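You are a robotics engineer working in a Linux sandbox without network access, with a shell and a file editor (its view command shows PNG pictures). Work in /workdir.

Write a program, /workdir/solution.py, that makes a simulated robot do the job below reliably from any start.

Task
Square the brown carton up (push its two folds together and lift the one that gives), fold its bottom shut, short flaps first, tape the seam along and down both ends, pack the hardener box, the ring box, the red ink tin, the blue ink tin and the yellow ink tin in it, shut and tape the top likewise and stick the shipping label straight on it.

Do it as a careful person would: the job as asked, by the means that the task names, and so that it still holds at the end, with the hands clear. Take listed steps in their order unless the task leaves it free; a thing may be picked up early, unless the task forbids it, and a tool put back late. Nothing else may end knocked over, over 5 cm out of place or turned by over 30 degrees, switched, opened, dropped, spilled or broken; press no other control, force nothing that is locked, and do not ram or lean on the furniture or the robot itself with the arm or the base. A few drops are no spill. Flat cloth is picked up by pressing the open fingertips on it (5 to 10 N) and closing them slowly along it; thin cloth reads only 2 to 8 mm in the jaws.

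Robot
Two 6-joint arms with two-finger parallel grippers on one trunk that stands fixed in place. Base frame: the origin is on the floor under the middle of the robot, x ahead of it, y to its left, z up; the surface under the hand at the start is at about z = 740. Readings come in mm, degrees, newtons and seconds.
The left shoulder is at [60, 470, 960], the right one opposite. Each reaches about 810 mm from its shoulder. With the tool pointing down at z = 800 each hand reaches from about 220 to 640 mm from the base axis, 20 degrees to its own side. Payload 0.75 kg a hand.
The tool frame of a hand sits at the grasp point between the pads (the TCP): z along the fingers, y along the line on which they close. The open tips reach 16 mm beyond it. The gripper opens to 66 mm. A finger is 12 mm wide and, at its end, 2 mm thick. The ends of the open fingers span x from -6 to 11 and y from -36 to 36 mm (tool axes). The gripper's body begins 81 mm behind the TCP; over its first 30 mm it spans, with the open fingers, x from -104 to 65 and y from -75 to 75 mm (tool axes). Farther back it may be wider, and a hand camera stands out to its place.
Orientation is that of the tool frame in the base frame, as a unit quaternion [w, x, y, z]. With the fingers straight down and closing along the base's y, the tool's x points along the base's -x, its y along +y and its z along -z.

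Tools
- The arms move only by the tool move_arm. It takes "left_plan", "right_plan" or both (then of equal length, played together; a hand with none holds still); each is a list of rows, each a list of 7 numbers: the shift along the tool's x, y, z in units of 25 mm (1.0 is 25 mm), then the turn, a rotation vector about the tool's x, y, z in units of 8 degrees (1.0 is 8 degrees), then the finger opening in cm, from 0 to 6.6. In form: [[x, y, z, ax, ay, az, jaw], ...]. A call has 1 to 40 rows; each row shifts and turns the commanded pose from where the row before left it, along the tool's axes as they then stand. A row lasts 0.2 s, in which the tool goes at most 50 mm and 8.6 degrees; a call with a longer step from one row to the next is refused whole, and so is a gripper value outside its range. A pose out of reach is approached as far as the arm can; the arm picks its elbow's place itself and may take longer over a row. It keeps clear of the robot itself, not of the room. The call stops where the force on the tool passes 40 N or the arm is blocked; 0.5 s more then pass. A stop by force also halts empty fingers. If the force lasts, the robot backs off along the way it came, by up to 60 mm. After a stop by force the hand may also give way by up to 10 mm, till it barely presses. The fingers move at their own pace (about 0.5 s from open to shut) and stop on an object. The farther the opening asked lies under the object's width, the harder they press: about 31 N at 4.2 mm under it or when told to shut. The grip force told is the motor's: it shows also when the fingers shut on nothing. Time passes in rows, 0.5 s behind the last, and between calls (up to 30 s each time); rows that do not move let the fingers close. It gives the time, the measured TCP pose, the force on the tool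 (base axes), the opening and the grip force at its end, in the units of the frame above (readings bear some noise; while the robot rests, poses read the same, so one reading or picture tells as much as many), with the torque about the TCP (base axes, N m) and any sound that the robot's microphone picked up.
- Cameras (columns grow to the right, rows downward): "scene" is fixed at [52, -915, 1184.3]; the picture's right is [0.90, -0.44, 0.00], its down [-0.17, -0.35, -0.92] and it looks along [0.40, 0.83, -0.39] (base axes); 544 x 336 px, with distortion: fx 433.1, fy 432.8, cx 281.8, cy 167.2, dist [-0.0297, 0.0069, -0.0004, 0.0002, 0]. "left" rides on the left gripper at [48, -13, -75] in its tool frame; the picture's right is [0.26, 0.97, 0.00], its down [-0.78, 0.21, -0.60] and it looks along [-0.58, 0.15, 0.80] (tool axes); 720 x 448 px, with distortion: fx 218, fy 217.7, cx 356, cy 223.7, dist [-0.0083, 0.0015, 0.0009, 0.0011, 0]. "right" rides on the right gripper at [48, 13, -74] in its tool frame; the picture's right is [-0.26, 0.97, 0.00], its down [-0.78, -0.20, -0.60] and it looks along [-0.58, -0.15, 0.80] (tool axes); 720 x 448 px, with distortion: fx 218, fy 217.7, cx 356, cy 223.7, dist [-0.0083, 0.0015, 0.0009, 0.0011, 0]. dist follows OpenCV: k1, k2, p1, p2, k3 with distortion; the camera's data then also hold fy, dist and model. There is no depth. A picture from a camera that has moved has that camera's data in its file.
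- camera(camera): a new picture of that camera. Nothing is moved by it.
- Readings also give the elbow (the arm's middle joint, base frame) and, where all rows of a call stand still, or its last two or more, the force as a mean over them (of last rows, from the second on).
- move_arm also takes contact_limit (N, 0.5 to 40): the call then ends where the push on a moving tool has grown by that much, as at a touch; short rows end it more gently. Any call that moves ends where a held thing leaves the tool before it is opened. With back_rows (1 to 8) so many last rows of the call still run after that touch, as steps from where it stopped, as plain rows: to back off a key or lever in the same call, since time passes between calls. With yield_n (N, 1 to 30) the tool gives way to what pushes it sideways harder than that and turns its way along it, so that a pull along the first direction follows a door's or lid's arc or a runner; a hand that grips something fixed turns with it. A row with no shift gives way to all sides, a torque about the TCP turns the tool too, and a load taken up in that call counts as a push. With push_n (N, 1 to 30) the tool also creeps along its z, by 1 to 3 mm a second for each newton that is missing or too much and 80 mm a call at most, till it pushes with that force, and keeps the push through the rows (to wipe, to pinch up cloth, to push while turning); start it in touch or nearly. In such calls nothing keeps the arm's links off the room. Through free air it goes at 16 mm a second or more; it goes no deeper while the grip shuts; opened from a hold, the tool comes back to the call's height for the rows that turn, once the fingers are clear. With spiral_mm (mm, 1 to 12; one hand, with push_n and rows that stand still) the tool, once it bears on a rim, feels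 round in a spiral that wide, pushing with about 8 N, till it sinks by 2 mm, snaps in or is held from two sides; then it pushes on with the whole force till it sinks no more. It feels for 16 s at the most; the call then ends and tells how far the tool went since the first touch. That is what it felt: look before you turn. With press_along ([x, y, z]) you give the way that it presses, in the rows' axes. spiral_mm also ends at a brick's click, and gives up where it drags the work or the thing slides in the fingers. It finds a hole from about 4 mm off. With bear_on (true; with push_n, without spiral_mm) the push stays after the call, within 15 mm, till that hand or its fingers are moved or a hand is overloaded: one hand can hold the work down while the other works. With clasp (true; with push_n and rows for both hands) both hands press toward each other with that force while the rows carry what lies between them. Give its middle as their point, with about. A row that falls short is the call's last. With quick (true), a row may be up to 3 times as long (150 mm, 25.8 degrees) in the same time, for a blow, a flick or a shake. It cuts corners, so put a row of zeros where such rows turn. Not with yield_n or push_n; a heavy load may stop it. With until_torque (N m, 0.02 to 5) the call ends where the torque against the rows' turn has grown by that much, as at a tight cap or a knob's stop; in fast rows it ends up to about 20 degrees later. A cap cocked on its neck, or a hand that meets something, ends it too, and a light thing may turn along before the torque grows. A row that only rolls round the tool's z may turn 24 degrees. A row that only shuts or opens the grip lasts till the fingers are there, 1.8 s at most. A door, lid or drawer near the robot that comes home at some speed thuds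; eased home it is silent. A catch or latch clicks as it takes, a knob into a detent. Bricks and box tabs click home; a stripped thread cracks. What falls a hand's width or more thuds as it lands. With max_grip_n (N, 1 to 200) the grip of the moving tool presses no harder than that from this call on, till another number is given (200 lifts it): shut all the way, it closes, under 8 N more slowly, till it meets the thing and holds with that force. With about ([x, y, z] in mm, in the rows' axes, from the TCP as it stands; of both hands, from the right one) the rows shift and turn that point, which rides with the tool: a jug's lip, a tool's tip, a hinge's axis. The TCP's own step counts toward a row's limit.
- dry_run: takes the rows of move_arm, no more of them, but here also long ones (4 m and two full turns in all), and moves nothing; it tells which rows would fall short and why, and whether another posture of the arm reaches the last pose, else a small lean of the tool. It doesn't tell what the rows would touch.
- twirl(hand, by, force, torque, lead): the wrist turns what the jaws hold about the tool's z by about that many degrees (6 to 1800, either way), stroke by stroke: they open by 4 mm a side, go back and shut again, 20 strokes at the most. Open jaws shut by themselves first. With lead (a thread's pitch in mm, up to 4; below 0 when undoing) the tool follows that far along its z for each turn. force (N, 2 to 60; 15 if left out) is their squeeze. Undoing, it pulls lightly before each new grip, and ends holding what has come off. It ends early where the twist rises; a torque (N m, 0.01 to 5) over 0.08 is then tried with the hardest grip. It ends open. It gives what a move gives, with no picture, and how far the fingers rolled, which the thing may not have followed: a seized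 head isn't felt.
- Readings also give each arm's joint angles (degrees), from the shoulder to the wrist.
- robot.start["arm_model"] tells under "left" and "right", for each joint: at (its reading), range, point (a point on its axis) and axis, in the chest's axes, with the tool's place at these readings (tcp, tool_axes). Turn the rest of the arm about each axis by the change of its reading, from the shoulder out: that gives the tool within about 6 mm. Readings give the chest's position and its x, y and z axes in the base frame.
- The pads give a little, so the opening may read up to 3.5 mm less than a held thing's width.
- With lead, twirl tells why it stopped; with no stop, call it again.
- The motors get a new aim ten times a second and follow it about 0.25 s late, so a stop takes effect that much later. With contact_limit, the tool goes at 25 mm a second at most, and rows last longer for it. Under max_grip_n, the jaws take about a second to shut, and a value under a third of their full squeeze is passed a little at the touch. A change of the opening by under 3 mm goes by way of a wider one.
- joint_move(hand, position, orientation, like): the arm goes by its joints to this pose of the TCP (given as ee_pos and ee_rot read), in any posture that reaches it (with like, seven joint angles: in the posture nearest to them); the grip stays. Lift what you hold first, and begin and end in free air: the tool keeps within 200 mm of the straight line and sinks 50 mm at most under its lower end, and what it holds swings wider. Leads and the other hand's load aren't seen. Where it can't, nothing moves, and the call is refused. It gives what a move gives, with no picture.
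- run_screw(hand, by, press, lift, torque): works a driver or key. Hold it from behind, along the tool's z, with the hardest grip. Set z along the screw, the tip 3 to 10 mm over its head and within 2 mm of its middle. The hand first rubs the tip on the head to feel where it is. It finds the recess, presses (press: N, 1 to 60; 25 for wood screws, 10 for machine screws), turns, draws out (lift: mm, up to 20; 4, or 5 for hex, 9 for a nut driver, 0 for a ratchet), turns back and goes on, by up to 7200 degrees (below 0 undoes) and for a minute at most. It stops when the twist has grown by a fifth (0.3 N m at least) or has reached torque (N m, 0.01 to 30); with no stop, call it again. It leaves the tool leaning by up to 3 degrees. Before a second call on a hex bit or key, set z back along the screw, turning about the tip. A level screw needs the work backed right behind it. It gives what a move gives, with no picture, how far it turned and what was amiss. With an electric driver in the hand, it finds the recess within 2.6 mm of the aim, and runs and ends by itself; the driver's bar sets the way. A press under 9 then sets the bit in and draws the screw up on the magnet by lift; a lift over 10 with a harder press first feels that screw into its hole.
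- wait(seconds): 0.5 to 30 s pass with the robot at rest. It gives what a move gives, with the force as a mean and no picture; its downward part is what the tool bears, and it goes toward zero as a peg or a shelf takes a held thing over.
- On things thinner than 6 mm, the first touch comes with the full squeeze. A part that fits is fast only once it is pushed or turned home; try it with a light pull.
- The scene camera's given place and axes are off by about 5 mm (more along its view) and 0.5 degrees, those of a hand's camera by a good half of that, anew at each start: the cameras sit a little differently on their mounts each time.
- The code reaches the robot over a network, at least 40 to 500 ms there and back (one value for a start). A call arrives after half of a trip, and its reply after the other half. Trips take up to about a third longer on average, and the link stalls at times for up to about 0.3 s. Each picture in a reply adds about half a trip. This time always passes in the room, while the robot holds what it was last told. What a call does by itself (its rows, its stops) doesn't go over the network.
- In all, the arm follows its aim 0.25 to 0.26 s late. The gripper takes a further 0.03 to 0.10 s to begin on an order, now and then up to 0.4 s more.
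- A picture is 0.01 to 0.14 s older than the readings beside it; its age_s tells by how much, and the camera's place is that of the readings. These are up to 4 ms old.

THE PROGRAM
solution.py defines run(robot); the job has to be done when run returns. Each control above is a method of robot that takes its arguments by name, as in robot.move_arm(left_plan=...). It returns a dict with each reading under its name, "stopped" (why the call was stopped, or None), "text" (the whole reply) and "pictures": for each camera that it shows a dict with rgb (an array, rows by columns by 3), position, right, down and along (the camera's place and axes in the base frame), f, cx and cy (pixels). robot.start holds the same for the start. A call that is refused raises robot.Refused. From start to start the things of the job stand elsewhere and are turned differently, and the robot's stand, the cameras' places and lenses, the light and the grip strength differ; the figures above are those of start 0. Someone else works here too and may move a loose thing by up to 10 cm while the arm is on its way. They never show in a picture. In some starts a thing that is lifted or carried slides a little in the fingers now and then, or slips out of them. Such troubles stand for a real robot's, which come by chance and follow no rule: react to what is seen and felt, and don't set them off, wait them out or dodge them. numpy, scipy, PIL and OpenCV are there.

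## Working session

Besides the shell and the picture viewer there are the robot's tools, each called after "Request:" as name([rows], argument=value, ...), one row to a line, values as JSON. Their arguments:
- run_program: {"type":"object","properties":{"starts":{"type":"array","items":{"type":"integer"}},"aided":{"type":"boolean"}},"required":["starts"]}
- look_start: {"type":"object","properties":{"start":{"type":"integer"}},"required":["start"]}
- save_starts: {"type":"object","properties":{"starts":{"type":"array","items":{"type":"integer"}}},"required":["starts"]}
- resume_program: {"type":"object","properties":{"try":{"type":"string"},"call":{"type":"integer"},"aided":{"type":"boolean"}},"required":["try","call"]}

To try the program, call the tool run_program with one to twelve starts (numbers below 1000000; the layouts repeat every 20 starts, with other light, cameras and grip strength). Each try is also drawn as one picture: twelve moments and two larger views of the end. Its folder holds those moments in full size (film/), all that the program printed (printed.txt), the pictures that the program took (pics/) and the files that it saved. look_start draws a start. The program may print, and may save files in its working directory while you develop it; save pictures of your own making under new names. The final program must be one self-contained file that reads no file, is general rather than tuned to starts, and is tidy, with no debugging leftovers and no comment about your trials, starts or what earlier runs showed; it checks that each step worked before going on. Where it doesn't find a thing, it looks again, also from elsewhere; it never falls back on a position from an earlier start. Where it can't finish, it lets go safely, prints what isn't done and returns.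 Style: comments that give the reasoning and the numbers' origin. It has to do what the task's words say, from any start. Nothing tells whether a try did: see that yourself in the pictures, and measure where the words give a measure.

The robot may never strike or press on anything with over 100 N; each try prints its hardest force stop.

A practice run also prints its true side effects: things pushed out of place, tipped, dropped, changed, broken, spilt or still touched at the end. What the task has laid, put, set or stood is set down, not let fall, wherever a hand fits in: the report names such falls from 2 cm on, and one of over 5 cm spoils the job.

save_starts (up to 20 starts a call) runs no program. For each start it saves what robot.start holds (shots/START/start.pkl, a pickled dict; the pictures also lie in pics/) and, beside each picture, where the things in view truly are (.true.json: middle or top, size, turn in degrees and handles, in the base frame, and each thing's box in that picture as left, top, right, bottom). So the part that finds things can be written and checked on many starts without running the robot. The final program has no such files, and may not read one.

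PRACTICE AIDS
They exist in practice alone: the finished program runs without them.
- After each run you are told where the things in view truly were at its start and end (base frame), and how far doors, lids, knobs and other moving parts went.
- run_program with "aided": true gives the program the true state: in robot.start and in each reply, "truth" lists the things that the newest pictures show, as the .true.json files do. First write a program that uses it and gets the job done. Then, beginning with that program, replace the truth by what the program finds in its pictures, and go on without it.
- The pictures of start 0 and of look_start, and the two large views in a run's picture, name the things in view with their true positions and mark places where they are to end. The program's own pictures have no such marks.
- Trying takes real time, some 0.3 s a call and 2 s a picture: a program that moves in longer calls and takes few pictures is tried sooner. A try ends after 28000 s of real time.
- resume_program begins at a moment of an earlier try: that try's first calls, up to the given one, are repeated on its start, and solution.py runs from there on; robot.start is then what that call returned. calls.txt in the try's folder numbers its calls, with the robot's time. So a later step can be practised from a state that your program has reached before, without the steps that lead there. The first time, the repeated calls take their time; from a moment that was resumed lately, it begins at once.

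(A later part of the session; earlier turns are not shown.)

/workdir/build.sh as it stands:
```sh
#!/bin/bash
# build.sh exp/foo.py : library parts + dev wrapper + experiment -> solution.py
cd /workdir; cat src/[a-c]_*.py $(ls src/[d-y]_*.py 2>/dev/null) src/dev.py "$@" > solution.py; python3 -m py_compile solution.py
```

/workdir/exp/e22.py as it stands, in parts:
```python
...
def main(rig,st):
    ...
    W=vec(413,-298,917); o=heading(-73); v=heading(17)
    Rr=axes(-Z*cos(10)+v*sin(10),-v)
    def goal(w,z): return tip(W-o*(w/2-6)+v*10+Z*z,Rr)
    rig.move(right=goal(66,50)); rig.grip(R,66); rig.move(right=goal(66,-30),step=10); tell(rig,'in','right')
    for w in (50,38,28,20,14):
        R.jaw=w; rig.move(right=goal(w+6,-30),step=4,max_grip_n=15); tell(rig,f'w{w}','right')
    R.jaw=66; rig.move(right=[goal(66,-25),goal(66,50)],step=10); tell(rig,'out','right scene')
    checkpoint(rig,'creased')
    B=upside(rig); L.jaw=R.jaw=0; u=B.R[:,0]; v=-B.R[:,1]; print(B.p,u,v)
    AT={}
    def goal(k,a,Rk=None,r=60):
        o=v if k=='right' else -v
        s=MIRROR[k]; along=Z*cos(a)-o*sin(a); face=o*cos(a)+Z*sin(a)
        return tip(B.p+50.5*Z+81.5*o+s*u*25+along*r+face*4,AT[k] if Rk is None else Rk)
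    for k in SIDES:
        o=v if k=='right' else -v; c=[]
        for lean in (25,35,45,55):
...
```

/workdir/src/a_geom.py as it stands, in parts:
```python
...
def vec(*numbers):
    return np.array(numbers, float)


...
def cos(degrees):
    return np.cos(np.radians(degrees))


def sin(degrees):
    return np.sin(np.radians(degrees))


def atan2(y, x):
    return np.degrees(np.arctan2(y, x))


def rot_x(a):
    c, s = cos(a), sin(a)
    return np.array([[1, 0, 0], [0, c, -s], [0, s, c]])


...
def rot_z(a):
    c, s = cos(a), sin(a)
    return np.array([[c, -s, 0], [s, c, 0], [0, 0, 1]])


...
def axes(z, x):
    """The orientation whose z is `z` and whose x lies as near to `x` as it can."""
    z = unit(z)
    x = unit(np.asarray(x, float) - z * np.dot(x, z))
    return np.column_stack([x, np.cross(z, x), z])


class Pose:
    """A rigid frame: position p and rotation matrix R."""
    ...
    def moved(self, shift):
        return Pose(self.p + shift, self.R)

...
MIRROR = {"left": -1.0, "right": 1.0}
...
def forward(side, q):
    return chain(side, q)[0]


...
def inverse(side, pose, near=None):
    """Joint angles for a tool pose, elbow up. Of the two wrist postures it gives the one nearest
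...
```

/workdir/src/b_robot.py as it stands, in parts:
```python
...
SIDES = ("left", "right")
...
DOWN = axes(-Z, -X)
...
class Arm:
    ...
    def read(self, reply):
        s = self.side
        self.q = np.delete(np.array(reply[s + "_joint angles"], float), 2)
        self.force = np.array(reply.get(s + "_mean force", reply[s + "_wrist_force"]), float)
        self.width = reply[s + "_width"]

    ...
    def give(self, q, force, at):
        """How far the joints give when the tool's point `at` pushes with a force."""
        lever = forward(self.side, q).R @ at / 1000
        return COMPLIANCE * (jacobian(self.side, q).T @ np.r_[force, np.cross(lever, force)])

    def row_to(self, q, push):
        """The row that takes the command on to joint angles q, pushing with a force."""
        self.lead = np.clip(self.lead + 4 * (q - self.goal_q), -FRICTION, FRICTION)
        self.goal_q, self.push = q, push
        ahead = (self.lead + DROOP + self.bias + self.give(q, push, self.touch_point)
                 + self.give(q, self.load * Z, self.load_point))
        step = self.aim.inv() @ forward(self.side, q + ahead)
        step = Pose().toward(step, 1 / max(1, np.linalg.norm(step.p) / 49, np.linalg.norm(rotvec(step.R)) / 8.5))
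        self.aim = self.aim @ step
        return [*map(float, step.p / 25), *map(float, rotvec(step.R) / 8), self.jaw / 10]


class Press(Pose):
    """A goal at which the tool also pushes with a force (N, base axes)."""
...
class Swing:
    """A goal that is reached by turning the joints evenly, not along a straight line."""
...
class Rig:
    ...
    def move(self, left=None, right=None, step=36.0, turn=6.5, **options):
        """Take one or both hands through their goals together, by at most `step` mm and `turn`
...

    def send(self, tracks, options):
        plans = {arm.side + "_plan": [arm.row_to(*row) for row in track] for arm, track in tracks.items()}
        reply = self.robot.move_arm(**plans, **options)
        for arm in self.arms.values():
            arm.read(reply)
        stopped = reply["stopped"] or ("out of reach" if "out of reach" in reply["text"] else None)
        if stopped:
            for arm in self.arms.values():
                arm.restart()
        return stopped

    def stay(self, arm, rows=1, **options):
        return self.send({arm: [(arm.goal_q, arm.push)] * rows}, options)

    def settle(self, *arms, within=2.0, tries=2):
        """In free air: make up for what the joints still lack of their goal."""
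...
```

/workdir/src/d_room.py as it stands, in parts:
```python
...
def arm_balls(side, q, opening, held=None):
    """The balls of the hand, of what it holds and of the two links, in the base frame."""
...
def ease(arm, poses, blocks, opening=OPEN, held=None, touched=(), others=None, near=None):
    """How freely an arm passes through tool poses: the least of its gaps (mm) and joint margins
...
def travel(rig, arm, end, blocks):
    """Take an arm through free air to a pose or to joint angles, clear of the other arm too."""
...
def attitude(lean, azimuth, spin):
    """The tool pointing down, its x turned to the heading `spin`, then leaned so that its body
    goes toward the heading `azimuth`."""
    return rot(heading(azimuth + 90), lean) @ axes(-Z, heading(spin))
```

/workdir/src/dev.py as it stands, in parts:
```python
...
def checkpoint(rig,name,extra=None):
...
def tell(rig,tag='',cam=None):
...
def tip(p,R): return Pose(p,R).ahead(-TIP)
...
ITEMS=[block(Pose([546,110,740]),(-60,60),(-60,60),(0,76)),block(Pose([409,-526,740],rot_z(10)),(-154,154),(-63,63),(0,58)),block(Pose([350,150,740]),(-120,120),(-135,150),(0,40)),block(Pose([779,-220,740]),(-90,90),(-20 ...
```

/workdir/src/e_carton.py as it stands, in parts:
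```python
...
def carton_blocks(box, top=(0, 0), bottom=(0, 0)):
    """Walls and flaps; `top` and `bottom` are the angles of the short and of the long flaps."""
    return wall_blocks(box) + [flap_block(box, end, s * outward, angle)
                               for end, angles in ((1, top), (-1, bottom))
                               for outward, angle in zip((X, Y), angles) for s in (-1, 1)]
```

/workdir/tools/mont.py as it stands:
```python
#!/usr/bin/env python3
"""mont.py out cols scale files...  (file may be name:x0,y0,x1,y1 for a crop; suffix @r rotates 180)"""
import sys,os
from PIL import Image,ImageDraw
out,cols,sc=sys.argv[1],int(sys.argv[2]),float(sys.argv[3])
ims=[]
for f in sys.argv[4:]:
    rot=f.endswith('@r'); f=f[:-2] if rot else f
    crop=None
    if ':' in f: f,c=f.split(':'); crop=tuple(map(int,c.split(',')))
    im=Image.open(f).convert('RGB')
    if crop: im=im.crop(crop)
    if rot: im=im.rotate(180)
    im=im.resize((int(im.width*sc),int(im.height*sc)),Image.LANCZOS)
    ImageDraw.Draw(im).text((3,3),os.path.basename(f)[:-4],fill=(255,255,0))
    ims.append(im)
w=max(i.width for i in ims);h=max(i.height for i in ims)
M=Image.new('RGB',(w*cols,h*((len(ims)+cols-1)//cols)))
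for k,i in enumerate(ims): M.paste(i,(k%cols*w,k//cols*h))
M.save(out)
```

Request:
resume_program(try="028_start4", call=129, aided=true)

```text
start 4: the program ran to its end; ended at 227 s after 42 calls; force stops 0; side effects: sp carton back bottom is still touched; picture: runs/030_start4/film.png
truly, at the start (base frame, mm): brown carton middle [380.0, -120.0, 742.0], turned -90.0 degrees; hardener box middle [410.0, 270.0, 756.0], turned -79.0 degrees; brown carton inside top [335.0, -120.0, 823.0], turned -90.0 degrees; ring box middle [417.0, 52.0, 752.0], turned -160.0 degrees; ink tin middle [311.0, 64.0, 760.0], turned -128.0 degrees; ink tin middle [278.0, 140.0, 760.0], turned -2.0 degrees; ink tin middle [495.0, 233.0, 760.0], turned 157.0 degrees; shipping label middle [520.0, 110.0, 815.0], turned -90.0 degrees; brown carton left bottom flap middle [293.0, -90.0, 748.0], turned to 0.0 degrees (shut 90.0, open 0.0); brown carton left wall middle [380.0, -90.0, 748.0], turned to 2.0 degrees (shut 90.0, open 0.0); brown carton front bottom flap middle [289.0, -120.0, 742.0], turned to 0.0 degrees (shut 90.0, open 0.0); brown carton left top flap middle [467.0, -90.0, 748.0], turned to 0.0 degrees (shut 90.0, open 0.0); brown carton back bottom flap middle [289.0, -280.0, 751.0], turned to 0.0 degrees (shut 90.0, open 0.0); brown carton front top flap middle [471.0, -120.0, 742.0], turned to 0.0 degrees (shut 90.0, open 0.0); brown carton back wall middle [380.0, -280.0, 751.0], turned to 178.0 degrees (shut 90.0, open 0.0); brown carton right bottom flap middle [293.0, -310.0, 745.0], turned to -0.0 degrees (shut 90.0, open 0.0)
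truly, at the end (base frame, mm): brown carton middle [274.0, -211.0, 872.0], turned -94.0 degrees; hardener box middle [410.0, 270.0, 756.0], turned -79.0 degrees; brown carton inside top [356.0, -216.0, 916.0], turned -94.0 degrees; ring box middle [416.0, 54.0, 752.0], turned -161.0 degrees; ink tin middle [315.0, 79.0, 760.0], turned -163.0 degrees; ink tin middle [278.0, 140.0, 760.0], turned -2.0 degrees; ink tin middle [495.0, 233.0, 760.0], turned 157.0 degrees; shipping label middle [520.0, 110.0, 815.0], turned -90.0 degrees; brown carton back bottom flap middle [435.0, -220.0, 963.0], turned to 4.6 degrees (shut 90.0, open 0.0); brown carton front bottom flap middle [279.0, -212.0, 963.0], turned to 6.6 degrees (shut 90.0, open 0.0); brown carton left bottom flap middle [361.0, -141.0, 936.0], turned to 64.0 degrees (shut 90.0, open 0.0); brown carton back wall middle [438.0, -220.0, 871.0], turned to 89.6 degrees (shut 90.0, open 0.0); brown carton right bottom flap middle [351.0, -287.0, 920.0], turned to 87.6 degrees (shut 90.0, open 0.0); brown carton left wall middle [363.0, -104.0, 872.0], turned to 90.4 degrees (shut 90.0, open 0.0); brown carton right wall middle [349.0, -327.0, 872.0], turned to 90.4 degrees (shut 90.0, open 0.0); brown carton front top flap middle [275.0, -211.0, 780.0], turned to 0.9 degrees (shut 90.0, open 0.0)
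truly, parts that move: brown carton left bottom flap turns from 90 (shut) to 0 (open) degrees: 0 at the start, 0 to 67.9 on the way, 64 at the end; brown carton left wall turns from 90 (shut) to 0 (open) degrees: 2 at the start, 2 to 92 on the way, 90.4 at the end; brown carton front bottom flap turns from 90 (shut) to 0 (open) degrees: 0 at the start, -1.4 to 9.2 on the way, 6.6 at the end; brown carton left top flap turns from 90 (shut) to 0 (open) degrees: 0 at the start, 0 to 0 on the way, 0 at the end; brown carton back bottom flap turns from 90 (shut) to 0 (open) degrees: 0 at the start, -1.3 to 4.8 on the way, 4.6 at the end; brown carton front top flap turns from 90 (shut) to 0 (open) degrees: 0 at the start, 0 to 3.6 on the way, 0.9 at the end; brown carton back wall turns from 90 (shut) to 0 (open) degrees: 178 at the start, 88 to 178 on the way, 89.6 at the end; brown carton right bottom flap turns from 90 (shut) to 0 (open) degrees: -0 at the start, -0 to 155.6 on the way, 87.6 at the end
 err[ 1.8  2.1 -3.3] F[ 4. -5. -1.] w0 R err[-0.4  2.7  0.7] F[3. 2. 0.] w38 | C[295, -217, 871] y-70 t90 W 88/88 B 64 131 -1 -1 T 0? -0 0? 2?
[139] stopped: stopped in row 2 (right hand): the held thing left the tool; the commanded pose is now the measured one
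[140] w28: L err[0. 0. 0.] F[-3.  2. -2.] w0 R err[0. 0. 0.] F[0. 0. 2.] w31 | C[296, -217, 871] y-70 t90 W 87/87 B 64 137 -1 -1 T 0? -0 0? 2?
[142] w20: L err[ 0.2 -0.2  0.2] F[0. 0. 0.] w0 R err[-1.4  2.   1.1] F[ 5.  2. -1.] w20 | C[294, -218, 871] y-70 t90 W 87/87 B 64 150 -1 -1 T 0? -0 0? 2?
[143] stopped: stopped in row 1 (right hand): the held thing left the tool; the commanded pose is now the measured one
[144] w14: L err[0. 0. 0.] F[-2.  2. -0.] w0 R err[0. 0. 0.] F[1. 1. 1.] w17 | C[294, -221, 872] y-69 t90 W 87/87 B 64 155 -1 -1 T 0? -0 0? 2?
[147] out: L err[-0.  -0.1  0.5] F[-1.  2.  0.] w0 R err[ 0.9 -0.6 -0.5] F[ 0. -0. -2.] w66 | C[294, -222, 871] y-69 t90 W 88/88 B 64 95 -1 -1 T 0? -0 0? 2?
CHECKPOINT creased call 148 t=192.8
[ 372.  -195.5  870.5] [ 0.4 -0.9  0. ] [ 0.9  0.4 -0. ]
(np.float64(13.730123115606546), 55, 140, 340)
(np.float64(3.9513931767772448), 45, 320, 340)
[154] ready: L err[-0.2 -0.9  1.2] F[  1. -10.   0.] w0 R err[-0.3  0.7 -3.5] F[10.  2.  0.] w0 | C[294, -222, 871] y-69 t90 W 88/88 B 64 95 -1 -1 T 0? -0? 1? 0
[  84.5   52.    38.2  -47.9   53.9 -102. ] [  18.8   53.8   28.9   44.4  118.4 -127.1]
gap 130.37070547004004
[157] to 20: L err[-24.7  -8.9   2.6] F[ -4. -12.   0.] w0 R err[ 4.4 -6.1 -1.6] F[13.  4.  1.] w0 | C[279, -221, 871] y-78 t90 W 90/90 B 64 88 6 5 T 0? -0? 1 0
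gap 90.53178230660484
[160] to 45: L err[-57.1 -21.1  13.9] F[-10. -10.   3.] w0 R err[ 12.1 -11.1   2.9] F[18.  3.  3.] w0 | C[265, -224, 871] y-83 t90 W 90/90 B 64 88 7 4 T 0? -0 4 -1
gap 67.54045224687118
[163] to 70: L err[-79.4 -28.9  17. ] F[-15.  -2.   5.] w0 R err[ 17.8 -16.6   4.5] F[22.  0.  2.] w0 | C[254, -220, 871] y-92 t90 W 92/92 B 64 88 9 2 T 0? -0 1 -2
gap 60.759724593528375
[164] stopped: stopped in row 4 (left hand): the arm was blocked (hand on something outside); the commanded pose is now the measured one
[166] to 92: L err[0. 0. 0.] F[-1.  2. -1.] w0 R err[0. 0. 0.] F[ 0. -1. -2.] w0 | C[252, -220, 871] y-93 t90 W 92/92 B 64 88 2 1 T 0? -0 2 -2
CHECKPOINT long call 167 t=222.0
[170] back: L err[-24.9  -7.5   8.6] F[-4.  7. -1.] w0 R err[ 4.1 -6.9  7.4] F[-4. -2. -0.] w0 | C[274, -211, 872] y-94 t90 W 90/90 B 64 88 7 5 T 0? -0? 1 1?
CHECKPOINT folded call 171 t=226.6
```

```bash
cd /workdir; cat >> src/dev.py <<'EOF'
def upside(rig):
    T=rig.robot.truth; c=lambda n: vec(*T['brown carton'+n]['centre'])
    x=c(' right wall')-c(' left wall'); return Pose([*((c(' right wall')+c(' left wall'))/2)[:2],870.5],rot_z(atan2(x[1],x[0]))@rot_x(180))
EOF
python3 - <<'EOF'
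s=open('/workdir/exp/e22.py').read()
b=s.index("    B=upside(rig); L.jaw")
s='''
RESUME='030_start4/ck_creased.pkl'
def main(rig,st):
    L,R=rig.left,rig.right
    rig.move(left=Swing(Pose([330,200,1000],DOWN)))
    B=upside(rig); o=-B.R[:,0]; v=-B.R[:,1]; W=B.p+112*o+46.5*Z
    Rr=axes(-Z*cos(10)+v*sin(10),-v)
    def goal(w,z): return tip(W-o*(w/2-6)+v*10+Z*z,Rr)
    rig.move(right=goal(66,50)); rig.move(right=goal(66,-32),step=10); tell(rig,'in','right')
    for w in (45,28,12):
        R.jaw=w; rig.move(right=goal(w+6,-32),step=4,max_grip_n=15)
    rig.stay(R); tell(rig,f'w{w}','right')
    W=W+vec(0,50,0); rig.move(right=goal(18,-32),step=8); tell(rig,'dragged','right scene')
    R.jaw=66; rig.move(right=[goal(66,-25),goal(66,50)],step=10); tell(rig,'out','right scene')
    checkpoint(rig,'creased')
'''+s[b:]
open('/workdir/exp/e23.py','w').write(s)
EOF
./build.sh exp/e23.py && tools/mock.py
```

```text
CHECKPOINT creased call 157 t=16.8
[ 372.  -195.5  870.5] [ 0.4 -0.9  0. ] [ 0.9  0.4 -0. ]
(np.float64(13.730123115606546), 55, 140, 340)
(np.float64(3.9513931767772448), 45, 320, 340)
[  84.2   52.2   38.1  -47.9   54.1 -102.5] [  18.4   53.9   29.9   44.4  118.3 -127.5]
gap 130.37070547004004
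gap 90.53178230660484
gap 67.54045224687118
gap 60.759724593528375
CHECKPOINT long call 167 t=45.00000000000001
CHECKPOINT folded call 168 t=47.60000000000001
mock: robot time 48 s, cpu 1.6 s
```

Request:
resume_program(try="030_start4", call=148, aided=true)

```text
start 4: the program ran to its end; ended at 224 s after 19 calls; force stops 0; side effects: none; picture: runs/031_start4/film.png
truly, at the start (base frame, mm): brown carton middle [380.0, -120.0, 742.0], turned -90.0 degrees; hardener box middle [410.0, 270.0, 756.0], turned -79.0 degrees; brown carton inside top [335.0, -120.0, 823.0], turned -90.0 degrees; ring box middle [417.0, 52.0, 752.0], turned -160.0 degrees; ink tin middle [311.0, 64.0, 760.0], turned -128.0 degrees; ink tin middle [278.0, 140.0, 760.0], turned -2.0 degrees; ink tin middle [495.0, 233.0, 760.0], turned 157.0 degrees; shipping label middle [520.0, 110.0, 815.0], turned -90.0 degrees; brown carton left bottom flap middle [293.0, -90.0, 748.0], turned to 0.0 degrees (shut 90.0, open 0.0); brown carton left wall middle [380.0, -90.0, 748.0], turned to 2.0 degrees (shut 90.0, open 0.0); brown carton front bottom flap middle [289.0, -120.0, 742.0], turned to 0.0 degrees (shut 90.0, open 0.0); brown carton left top flap middle [467.0, -90.0, 748.0], turned to 0.0 degrees (shut 90.0, open 0.0); brown carton back bottom flap middle [289.0, -280.0, 751.0], turned to 0.0 degrees (shut 90.0, open 0.0); brown carton front top flap middle [471.0, -120.0, 742.0], turned to 0.0 degrees (shut 90.0, open 0.0); brown carton back wall middle [380.0, -280.0, 751.0], turned to 178.0 degrees (shut 90.0, open 0.0); brown carton right bottom flap middle [293.0, -310.0, 745.0], turned to -0.0 degrees (shut 90.0, open 0.0)
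truly, at the end (base frame, mm): brown carton middle [294.0, -166.0, 871.0], turned -69.0 degrees; hardener box middle [410.0, 270.0, 756.0], turned -79.0 degrees; brown carton inside top [371.0, -138.0, 916.0], turned -69.0 degrees; ring box middle [416.0, 54.0, 752.0], turned -161.0 degrees; ink tin middle [315.0, 79.0, 760.0], turned -163.0 degrees; ink tin middle [278.0, 140.0, 760.0], turned -2.0 degrees; ink tin middle [495.0, 233.0, 760.0], turned 157.0 degrees; shipping label middle [520.0, 110.0, 815.0], turned -90.0 degrees; brown carton front bottom flap middle [293.0, -167.0, 963.0], turned to -1.4 degrees (shut 90.0, open 0.0); brown carton left bottom flap middle [345.0, -74.0, 915.0], turned to 94.3 degrees (shut 90.0, open 0.0); brown carton back bottom flap middle [450.0, -115.0, 963.0], turned to -1.3 degrees (shut 90.0, open 0.0); brown carton left wall middle [333.0, -36.0, 871.0], turned to 87.6 degrees (shut 90.0, open 0.0); brown carton right bottom flap middle [398.0, -207.0, 920.0], turned to 87.8 degrees (shut 90.0, open 0.0); brown carton back wall middle [450.0, -115.0, 871.0], turned to 92.4 degrees (shut 90.0, open 0.0); brown carton front top flap middle [295.0, -166.0, 780.0], turned to 0.5 degrees (shut 90.0, open 0.0); brown carton right wall middle [411.0, -245.0, 871.0], turned to 87.6 degrees (shut 90.0, open 0.0)
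truly, parts that move: brown carton left bottom flap turns from 90 (shut) to 0 (open) degrees: 0 at the start, 0 to 163.5 on the way, 94.3 at the end; brown carton left wall turns from 90 (shut) to 0 (open) degrees: 2 at the start, 2 to 87.7 on the way, 87.6 at the end; brown carton front bottom flap turns from 90 (shut) to 0 (open) degrees: 0 at the start, -1.4 to 0 on the way, -1.4 at the end; brown carton left top flap turns from 90 (shut) to 0 (open) degrees: 0 at the start, 0 to 0 on the way, 0 at the end; brown carton back bottom flap turns from 90 (shut) to 0 (open) degrees: 0 at the start, -1.3 to 0 on the way, -1.3 at the end; brown carton front top flap turns from 90 (shut) to 0 (open) degrees: 0 at the start, 0 to 0.7 on the way, 0.5 at the end; brown carton back wall turns from 90 (shut) to 0 (open) degrees: 178 at the start, 92.3 to 178 on the way, 92.4 at the end; brown carton right bottom flap turns from 90 (shut) to 0 (open) degrees: -0 at the start, -0 to 155.6 on the way, 87.8 at the end
[152] in: L err[-3.5  1.7  1.5] F[ 2. -4.  1.] w0 R err[ 0.5 -0.1  1.8] F[1. 1. 5.] w66 | C[295, -222, 871] y-69 t90 W 88/88? B 119 88 -1 -1 T 0? -0? 1 0
[156] stopped: stopped in row 1 (right hand): the held thing left the tool; the commanded pose is now the measured one
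[157] w12: L err[0. 0. 0.] F[ 2. -3.  0.] w0 R err[0. 0. 0.] F[-2. -4.  1.] w16 | C[296, -219, 871] y-69 t90 W 88/88? B 163 88 -1 -1 T 0 -0? 1? 1
[160] dragged: L err[0. 0. 0.] F[-1. -0.  0.] w0 R err[ 1.8 -1.4 -0.2] F[-3. -6. -1.] w13 | C[295, -169, 872] y-69 t90 W 88/88? B 164 88 -1 -1 T 0 -0? 1? 1
[163] out: L err[0. 0. 0.] F[-1.  1. -1.] w0 R err[0.8 0.5 0.7] F[ 0.  1. -2.] w66 | C[294, -166, 871] y-69 t90 W 88/88 B 94 88 -1 -1 T 0? -0? 0 1?
CHECKPOINT creased call 164 t=210.2
[ 372.  -140.5  870.5] [ 0.3 -0.9  0. ] [ 0.9  0.3 -0. ]
(np.float64(28.554119735445695), 55, 140, 340)
(np.float64(-5.492729456960346), 55, 320, 340)
Traceback (most recent call last):
  File "solution.py", line 709, in run
    try: main(rig,st)
         ~~~~^^^^^^^^
  File "solution.py", line 762, in main
    for k in SIDES: travel(rig,rig.arms[k],goal(k,-25),carton_blocks(B,bottom=(64,0))+ITEMS)
                    ~~~~~~^^^^^^^^^^^^^^^^^^^^^^^^^^^^^^^^^^^^^^^^^^^^^^^^^^^^^^^^^^^^^^^^^^
  File "solution.py", line 576, in travel
    return rig.move(**{arm.side: route(arm.goal_q, end, gap)})
           ~~~~~~~~^^^^^^^^^^^^^^^^^^^^^^^^^^^^^^^^^^^^^^^^^^^
  File "solution.py", line 330, in move
    raise Trouble(f"the {arm.side} arm does not reach {forward(arm.side, worst).p.round()} ({worst.round()})")
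<run_path>.Trouble: the right arm does not reach [ 479. -149.  989.] ([  22.   66.   11.   59.  122. -115.])
```

```bash
cd /workdir; cat > exp/e24.py <<'EOF'

RESUME='031_start4/ck_creased.pkl'
def main(rig,st):
    L,R=rig.left,rig.right
    B=upside(rig); L.jaw=R.jaw=0; u=B.R[:,0]; v=-B.R[:,1]; print(B.p,u,v)
    AT={}
    def goal(k,a,Rk=None):
        o=v if k=='right' else -v; r=62-max(a,0)/9
        s=MIRROR[k]; along=Z*cos(a)-o*sin(a); face=o*cos(a)+Z*sin(a)
        return tip(B.p+50.5*Z+81.5*o+s*u*8+along*r+face*4,AT[k] if Rk is None else Rk)
    for k in SIDES:
        c=[]
        for lean in (25,35,45,55):
            for az in range(0,360,20):
                for spin in range(0,360,20):
                    Rk=attitude(lean,az,spin)
                    e,q=ease(rig.arms[k],[goal(k,a,Rk) for a in (-25,30,90)],ITEMS,0,touched=carton_blocks(B,bottom=(90,90)),others=None if k=='left' else arm_balls('left',inverse('left',goal('left',90)),0))
                    if e>0: e=min(e,10+ease(rig.arms[k],[goal(k,-25,Rk)],carton_blocks(B,bottom=(90,0)),0)[0])
                    c.append((e,lean,az,spin))
        print(max(c)); AT[k]=attitude(*max(c)[1:])
    rig.move(right=R.goal.moved(Z*50),max_grip_n=200)
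    for k in SIDES: travel(rig,rig.arms[k],goal(k,-25),carton_blocks(B,bottom=(90,0))+ITEMS)
    rig.settle(L,R); tell(rig,'ready','scene'); print(L.q,R.q)
    a=-25
    for top in (20,45,70,92):
        rig.move(**{k:[goal(k,b) for b in np.linspace(a,top,3)[1:]] for k in SIDES},step=10); tell(rig,f'to {top}','scene left'); a=top
    checkpoint(rig,'long')
    rig.move(**{k:[goal(k,60),goal(k,30).moved(Z*20)] for k in SIDES},step=10); tell(rig,f'back','scene left')
    checkpoint(rig,'folded')
EOF
./build.sh exp/e24.py && tools/mock.py
```

```text
[ 372.  -140.5  870.5] [ 0.3 -0.9  0. ] [ 0.9  0.3 -0. ]
(np.float64(25.094226492750366), 55, 140, 320)
(np.float64(23.53755314788235), 35, 300, 300)
[  83.2   40.5   59.4  -53.5   46.8 -114. ] [ 26.6  42.3  46.9  36.6  94.5 -90.7]
CHECKPOINT long call 173 t=23.6
CHECKPOINT folded call 174 t=26.0
mock: robot time 26 s, cpu 5.5 s
```

Request:
resume_program(try="031_start4", call=164, aided=true)

```text
start 4: the program ran to its end; ended at 243 s after 23 calls; force stops 0; side effects: none; picture: runs/032_start4/film.png
truly, at the start (base frame, mm): brown carton middle [380.0, -120.0, 742.0], turned -90.0 degrees; hardener box middle [410.0, 270.0, 756.0], turned -79.0 degrees; brown carton inside top [335.0, -120.0, 823.0], turned -90.0 degrees; ring box middle [417.0, 52.0, 752.0], turned -160.0 degrees; ink tin middle [311.0, 64.0, 760.0], turned -128.0 degrees; ink tin middle [278.0, 140.0, 760.0], turned -2.0 degrees; ink tin middle [495.0, 233.0, 760.0], turned 157.0 degrees; shipping label middle [520.0, 110.0, 815.0], turned -90.0 degrees; brown carton left bottom flap middle [293.0, -90.0, 748.0], turned to 0.0 degrees (shut 90.0, open 0.0); brown carton left wall middle [380.0, -90.0, 748.0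], turned to 2.0 degrees (shut 90.0, open 0.0); brown carton front bottom flap middle [289.0, -120.0, 742.0], turned to 0.0 degrees (shut 90.0, open 0.0); brown carton left top flap middle [467.0, -90.0, 748.0], turned to 0.0 degrees (shut 90.0, open 0.0); brown carton back bottom flap middle [289.0, -280.0, 751.0], turned to 0.0 degrees (shut 90.0, open 0.0); brown carton front top flap middle [471.0, -120.0, 742.0], turned to 0.0 degrees (shut 90.0, open 0.0); brown carton back wall middle [380.0, -280.0, 751.0], turned to 178.0 degrees (shut 90.0, open 0.0); brown carton right bottom flap middle [293.0, -310.0, 745.0], turned to -0.0 degrees (shut 90.0, open 0.0)
truly, at the end (base frame, mm): brown carton middle [317.0, -154.0, 871.0], turned -80.0 degrees; hardener box middle [410.0, 270.0, 756.0], turned -79.0 degrees; brown carton inside top [397.0, -140.0, 916.0], turned -80.0 degrees; ring box middle [416.0, 54.0, 752.0], turned -161.0 degrees; ink tin middle [315.0, 79.0, 760.0], turned -163.0 degrees; ink tin middle [278.0, 140.0, 760.0], turned -2.0 degrees; ink tin middle [495.0, 233.0, 760.0], turned 157.0 degrees; shipping label middle [520.0, 110.0, 815.0], turned -90.0 degrees; brown carton front bottom flap middle [322.0, -153.0, 963.0], turned to 7.0 degrees (shut 90.0, open 0.0); brown carton back bottom flap middle [450.0, -127.0, 952.0], turned to 43.0 degrees (shut 90.0, open 0.0); brown carton right bottom flap middle [409.0, -209.0, 920.0], turned to 87.8 degrees (shut 90.0, open 0.0); brown carton left bottom flap middle [386.0, -68.0, 915.0], turned to 94.0 degrees (shut 90.0, open 0.0); brown carton back wall middle [477.0, -122.0, 871.0], turned to 88.8 degrees (shut 90.0, open 0.0); brown carton right wall middle [417.0, -248.0, 871.0],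 turned to 91.2 degrees (shut 90.0, open 0.0); brown carton left wall middle [378.0, -28.0, 871.0], turned to 91.2 degrees (shut 90.0, open 0.0); brown carton front top flap middle [316.0, -154.0, 780.0], turned to -1.3 degrees (shut 90.0, open 0.0)
truly, parts that move: brown carton left bottom flap turns from 90 (shut) to 0 (open) degrees: 0 at the start, 0 to 163.5 on the way, 94 at the end; brown carton left wall turns from 90 (shut) to 0 (open) degrees: 2 at the start, 2 to 91.2 on the way, 91.2 at the end; brown carton front bottom flap turns from 90 (shut) to 0 (open) degrees: 0 at the start, -1.4 to 19.1 on the way, 7 at the end; brown carton left top flap turns from 90 (shut) to 0 (open) degrees: 0 at the start, 0 to 0 on the way, 0 at the end; brown carton back bottom flap turns from 90 (shut) to 0 (open) degrees: 0 at the start, -1.3 to 83.7 on the way, 43 at the end; brown carton front top flap turns from 90 (shut) to 0 (open) degrees: 0 at the start, -3.1 to 0.8 on the way, -1.3 at the end; brown carton back wall turns from 90 (shut) to 0 (open) degrees: 178 at the start, 88.8 to 178 on the way, 88.8 at the end; brown carton right bottom flap turns from 90 (shut) to 0 (open) degrees: -0 at the start, -0 to 94.7 on the way, 87.8 at the end
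[ 372.  -140.5  870.5] [ 0.3 -0.9  0. ] [ 0.9  0.3 -0. ]
(np.float64(25.094226492750366), 55, 140, 320)
(np.float64(23.53755314788235), 35, 300, 300)
[170] ready: L err[-1.7  0.3 -4.4] F[ 1. -6. -1.] w0 R err[-0.8  0.4 -1.8] F[9. 5. 1.] w0 | C[294, -166, 871] y-69 t90 W 88/88 B 94 88 -1 -1 T 0? -0? 0 1?
[  83.6   40.5   60.   -53.5   46.7 -113.7] [ 26.9  41.5  46.8  36.9  94.4 -90.7]
[173] to 20: L err[-19.5  -6.5  -1.2] F[-2. -8.  0.] w0 R err[ 5.9 -4.6  2.5] F[9. 3. 2.] w0 | C[284, -169, 871] y-73 t90 W 89/89 B 94 88 7 12 T 0? -0? 0 1?
[176] to 45: L err[-31.6 -13.1   8.8] F[-4. -6.  4.] w0 R err[ 7.  -3.6 10.7] F[9. 3. 6.] w0 | C[285, -169, 871] y-74 t90 W 90/90 B 94 88 14 27 T 0? -0? 1 1?
[179] to 70: L err[-35.6 -16.3  14.6] F[-6. -3.  7.] w0 R err[ 6.6 -3.2 10.5] F[8. 2. 4.] w0 | C[292, -168, 871] y-75 t90 W 90/90 B 94 88 19 58 T 0? -0? -2 1?
[182] to 92: L err[-35.2 -17.5  21.5] F[-8. -2. 10.] w0 R err[ 6.2 -3.   9.2] F[5. 1. 7.] w0 | C[299, -168, 871] y-75 t90 W 91/91 B 94 89 18 83 T 0? -0? -3 9
CHECKPOINT long call 183 t=239.9
[186] back: L err[-0.5  0.8 -2.1] F[-0.  1. -4.] w0 R err[-0.1 -2.5  1.6] F[-5. -3. -1.] w0 | C[317, -154, 871] y-80 t90 W 91/91 B 94 88 7 43 T 0? -0? -1 1?
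CHECKPOINT folded call 187 t=243.3
```

```bash
cd /workdir && tools/mont.py tmp/m.png 2 1.0 runs/032_start4/c172_scene.png runs/032_start4/c181_scene.png runs/032_start4/c173_left.png runs/032_start4/c182_left.png
```

```text
(no output)
```

View /workdir/tmp/m.png

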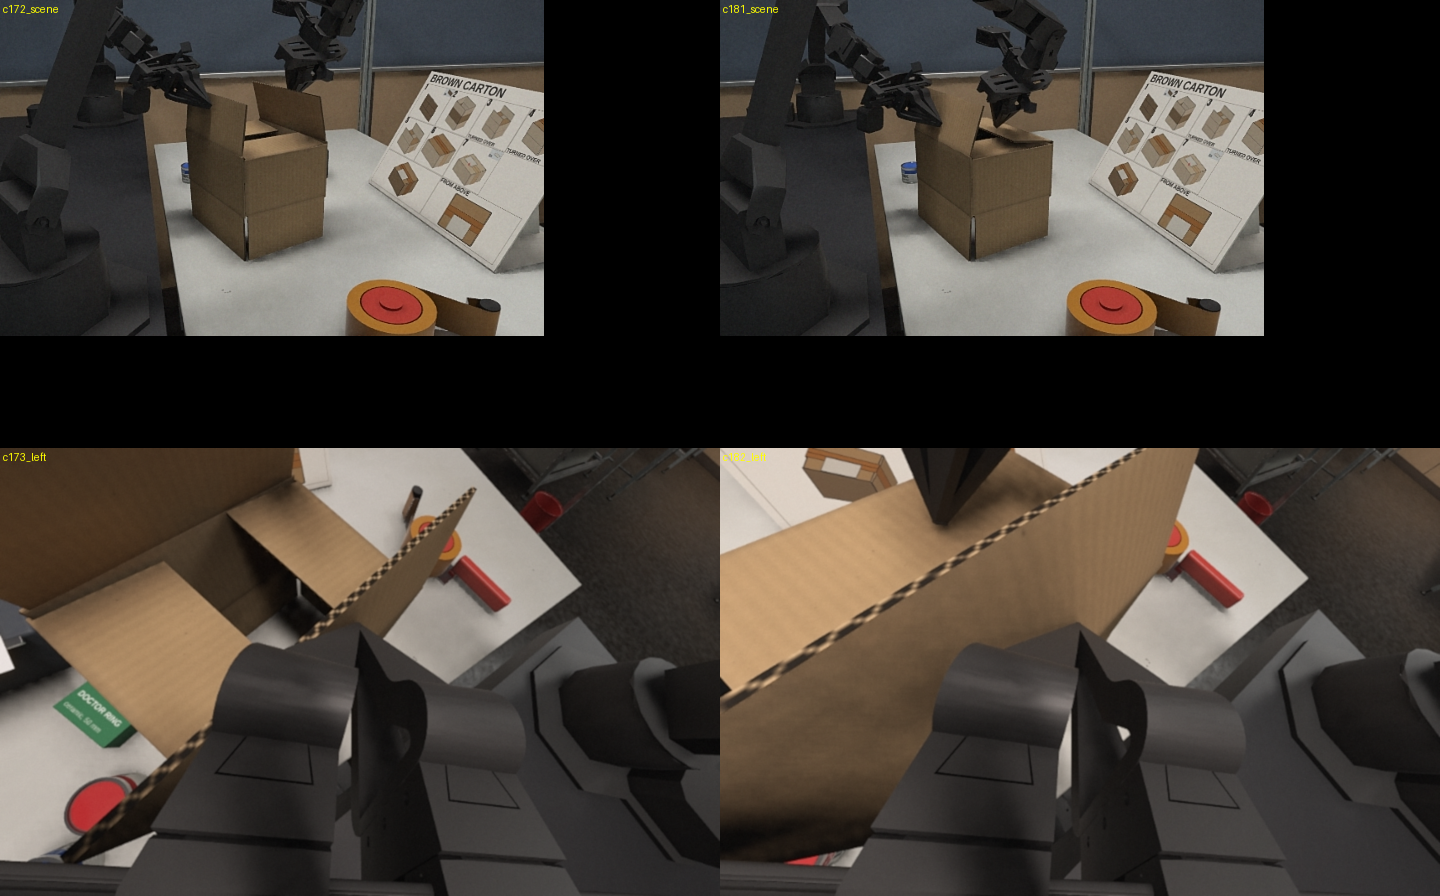

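```bash
cd /workdir && python3 - <<'EOF'
s=open('/workdir/exp/e24.py').read()
s=s.replace("r=62-max(a,0)/9","r=66-max(a,0)/9")
s=s.replace("        return tip(B.p+50.5*Z+81.5*o+s*u*8+along*r+face*4,AT[k] if Rk is None else Rk)","        return Press(tip(B.p+50.5*Z+81.5*o+s*u*4+along*r+face*4,AT[k] if Rk is None else Rk),-face*(a>=0)*210/r)")
a=s.index("    for k in SIDES:\n        c=[]"); b=s.index("    rig.move(right=R.goal.moved(Z*50)")
s=s[:a]+"    AT={'left':attitude(55,140,320),'right':attitude(35,300,300)}\n"+s[b:]
s=s.replace("for top in (20,45,70,92)","for top in (-2,10,25,45,70,90)")
s=s.replace("[goal(k,60),goal(k,30).moved(Z*20)]","[goal(k,60).moved(0),goal(k,30).moved(Z*20)]")
open('/workdir/exp/e24.py','w').write(s)
EOF
./build.sh exp/e24.py && tools/mock.py
```

```text
[ 372.  -140.5  870.5] [ 0.3 -0.9  0. ] [ 0.9  0.3 -0. ]
[  83.3   41.4   57.1  -52.5   47.8 -115.4] [ 27.   43.   44.8  36.7  95.4 -89.7]
CHECKPOINT long call 175 t=26.400000000000002
CHECKPOINT folded call 176 t=28.800000000000004
mock: robot time 29 s, cpu 0.3 s
```

Request:
resume_program(try="031_start4", call=164, aided=true)

```text
start 4: the program ran to its end; ended at 241 s after 29 calls; force stops 0; side effects: none; picture: runs/033_start4/film.png
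truly, at the start (base frame, mm): brown carton middle [380.0, -120.0, 742.0], turned -90.0 degrees; hardener box middle [410.0, 270.0, 756.0], turned -79.0 degrees; brown carton inside top [335.0, -120.0, 823.0], turned -90.0 degrees; ring box middle [417.0, 52.0, 752.0], turned -160.0 degrees; ink tin middle [311.0, 64.0, 760.0], turned -128.0 degrees; ink tin middle [278.0, 140.0, 760.0], turned -2.0 degrees; ink tin middle [495.0, 233.0, 760.0], turned 157.0 degrees; shipping label middle [520.0, 110.0, 815.0], turned -90.0 degrees; brown carton left bottom flap middle [293.0, -90.0, 748.0], turned to 0.0 degrees (shut 90.0, open 0.0); brown carton left wall middle [380.0, -90.0, 748.0], turned to 2.0 degrees (shut 90.0, open 0.0); brown carton front bottom flap middle [289.0, -120.0, 742.0], turned to 0.0 degrees (shut 90.0, open 0.0); brown carton left top flap middle [467.0, -90.0, 748.0], turned to 0.0 degrees (shut 90.0, open 0.0); brown carton back bottom flap middle [289.0, -280.0, 751.0], turned to 0.0 degrees (shut 90.0, open 0.0); brown carton front top flap middle [471.0, -120.0, 742.0], turned to 0.0 degrees (shut 90.0, open 0.0); brown carton back wall middle [380.0, -280.0, 751.0], turned to 178.0 degrees (shut 90.0, open 0.0); brown carton right bottom flap middle [293.0, -310.0, 745.0], turned to -0.0 degrees (shut 90.0, open 0.0)
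truly, at the end (base frame, mm): brown carton middle [340.0, -147.0, 871.0], turned -80.0 degrees; hardener box middle [410.0, 270.0, 756.0], turned -79.0 degrees; brown carton inside top [420.0, -132.0, 916.0], turned -80.0 degrees; ring box middle [416.0, 54.0, 752.0], turned -161.0 degrees; ink tin middle [315.0, 79.0, 760.0], turned -163.0 degrees; ink tin middle [278.0, 140.0, 760.0], turned -2.0 degrees; ink tin middle [495.0, 233.0, 760.0], turned 157.0 degrees; shipping label middle [520.0, 110.0, 815.0], turned -90.0 degrees; brown carton front bottom flap middle [349.0, -145.0, 962.0], turned to 13.1 degrees (shut 90.0, open 0.0); brown carton back bottom flap middle [471.0, -118.0, 951.0], turned to 45.7 degrees (shut 90.0, open 0.0); brown carton right bottom flap middle [432.0, -200.0, 920.0], turned to 88.0 degrees (shut 90.0, open 0.0); brown carton left bottom flap middle [408.0, -60.0, 915.0], turned to 94.0 degrees (shut 90.0, open 0.0); brown carton back wall middle [500.0, -113.0, 871.0], turned to 88.5 degrees (shut 90.0, open 0.0); brown carton right wall middle [440.0, -240.0, 871.0], turned to 91.5 degrees (shut 90.0, open 0.0); brown carton left wall middle [400.0, -20.0, 871.0], turned to 91.5 degrees (shut 90.0, open 0.0); brown carton front top flap middle [339.0, -147.0, 780.0], turned to -1.2 degrees (shut 90.0, open 0.0)
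truly, parts that move: brown carton left bottom flap turns from 90 (shut) to 0 (open) degrees: 0 at the start, 0 to 94.3 on the way, 94 at the end; brown carton left wall turns from 90 (shut) to 0 (open) degrees: 2 at the start, 2 to 91.9 on the way, 91.5 at the end; brown carton front bottom flap turns from 90 (shut) to 0 (open) degrees: 0 at the start, -1.4 to 27.7 on the way, 13.1 at the end; brown carton left top flap turns from 90 (shut) to 0 (open) degrees: 0 at the start, 0 to 0 on the way, 0 at the end; brown carton back bottom flap turns from 90 (shut) to 0 (open) degrees: 0 at the start, -1.3 to 87.1 on the way, 45.7 at the end; brown carton front top flap turns from 90 (shut) to 0 (open) degrees: 0 at the start, -2.6 to 0.5 on the way, -1.2 at the end; brown carton back wall turns from 90 (shut) to 0 (open) degrees: 178 at the start, 88.1 to 178 on the way, 88.5 at the end; brown carton right bottom flap turns from 90 (shut) to 0 (open) degrees: -0 at the start, -0 to 89.4 on the way, 88 at the end
[ 372.  -140.5  870.5] [ 0.3 -0.9  0. ] [ 0.9  0.3 -0. ]
[170] ready: L err[-0.7  0.7 -4.5] F[-0. -0. -3.] w0 R err[ 0.1 -0.7 -3.2] F[ 6.  3. -0.] w0 | C[294, -166, 871] y-69 t90 W 88/88 B 94 88 -1 -1 T 0? -0? 0 1
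[  83.6   41.5   57.4  -52.2   48.  -115.4] [ 27.2  42.6  44.3  36.8  95.6 -89.6]
[173] to -2: L err[-1.3  0.3 -3.9] F[-1. -9. -1.] w0 R err[ 2.2 -2.7 -1.3] F[9. 3. 0.] w0 | C[290, -167, 871] y-70 t90 W 88/88 B 94 88 0 1 T 0? -0? 0 1
[176] to 10: L err[-2.1 -0.  -3.2] F[ -3. -10.  -0.] w0 R err[ 2.2 -2.3 -0.6] F[11.  4.  0.] w0 | C[291, -166, 871] y-71 t90 W 89/89 B 94 88 9 11 T 0? -0? 0 1
[179] to 25: L err[-11.7  -3.9   1.5] F[-3. -4.  3.] w0 R err[ 2.6 -2.5  1.5] F[11.  5.  3.] w0 | C[291, -166, 871] y-72 t90 W 89/89 B 94 88 14 22 T 0? -0? 0 1
[182] to 45: L err[-21.3  -8.5   6.3] F[-6. -4.  5.] w0 R err[ 2.3 -1.8  4. ] F[9. 4. 4.] w0 | C[293, -166, 871] y-72 t90 W 89/89 B 94 88 20 42 T 0? -0? -1 2
[185] to 70: L err[-27.7 -14.   17. ] F[-6. -2. 14.] w0 R err[ 3.2 -2.2  3.6] F[8. 2. 4.] w0 | C[299, -166, 871] y-72 t90 W 90/90 B 94 88 23 69 T 0? -0? -2 6
[188] to 90: L err[-27.5 -12.1   4.5] F[-6. -4.  6.] w0 R err[ 2.8 -1.4  5.2] F[ 5. -1. 13.] w0 | C[315, -160, 871] y-75 t90 W 92/92 B 94 89 28 87 T 0? -0? -3 6
CHECKPOINT long call 189 t=237.9
[192] back: L err[-0.6  1.2 -2.6] F[-1. -0. -3.] w0 R err[-2.2 -0.4  2.5] F[-5. -2. -1.] w0 | C[340, -147, 871] y-80 t90 W 92/92 B 94 88 13 46 T 0? -0? -1 2
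CHECKPOINT folded call 193 t=241.2
```

```bash
cd /workdir && python3 - <<'EOF'
s=open('/workdir/src/b_robot.py').read()
s=s.replace('''    def row_to(self, q, push):''','''    def shortfall(self):
        """What the touch point lacks of its goal (mm), and the push that would make up for it."""
        lack = self.goal @ self.touch_point - self.pose @ self.touch_point
        here = forward(self.side, self.q) @ self.touch_point
        yields = np.column_stack([forward(self.side, self.q + self.give(self.q, force, self.touch_point))
                                  @ self.touch_point - here for force in (X, Y, Z)])
        # The added 1 mm/N keeps the push small along a stretched arm, which hardly yields.
        return lack, np.linalg.solve(yields + np.eye(3), lack)

    def row_to(self, q, push):''')
s=s.replace('''    def send(self, tracks, options):''','''    def work(self, limit=8.0, within=5.0, step=10.0, **ways):
        """Like move, against work that resists: the arms yield by up to 7 mm a newton, so after
        each goal they push harder, by `limit` N at most, toward what they lack of it."""
        extra = {side: np.zeros(3) for side in ways}
        for goals in zip(*ways.values()):
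            for _ in range(3):
                self.move(step=step, **{side: Press(goal, getattr(goal, "force", 0) + extra[side])
                                        for side, goal in zip(ways, goals)})
                worst = 0.0
                for side in ways:
                    lack, push = self.arms[side].shortfall()
                    worst = max(worst, np.linalg.norm(lack))
                    extra[side] += 0.9 * push
                    extra[side] /= max(1, np.linalg.norm(extra[side]) / limit)
                print("   work", worst, extra)
                if worst < within:
                    break
        return worst

    def send(self, tracks, options):''')
open('/workdir/src/b_robot.py','w').write(s)
s=open('/workdir/exp/e24.py').read()
s=s.replace("*210/r","*270/r")
a=s.index("    a=-25\n"); b=s.index("    checkpoint(rig,'long')")
s=s[:a]+"""    rig.work(**{k:[goal(k,a) for a in (-2,10,20,32,45,60,75,89)] for k in SIDES}); tell(rig,'shut','scene left')
"""+s[b:]
open('/workdir/exp/e24.py','w').write(s)
EOF
./build.sh exp/e24.py && tools/mock.py | tail -3
```

```text
CHECKPOINT long call 185 t=35.8
CHECKPOINT folded call 186 t=38.199999999999996
mock: robot time 38 s, cpu 0.4 s
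```

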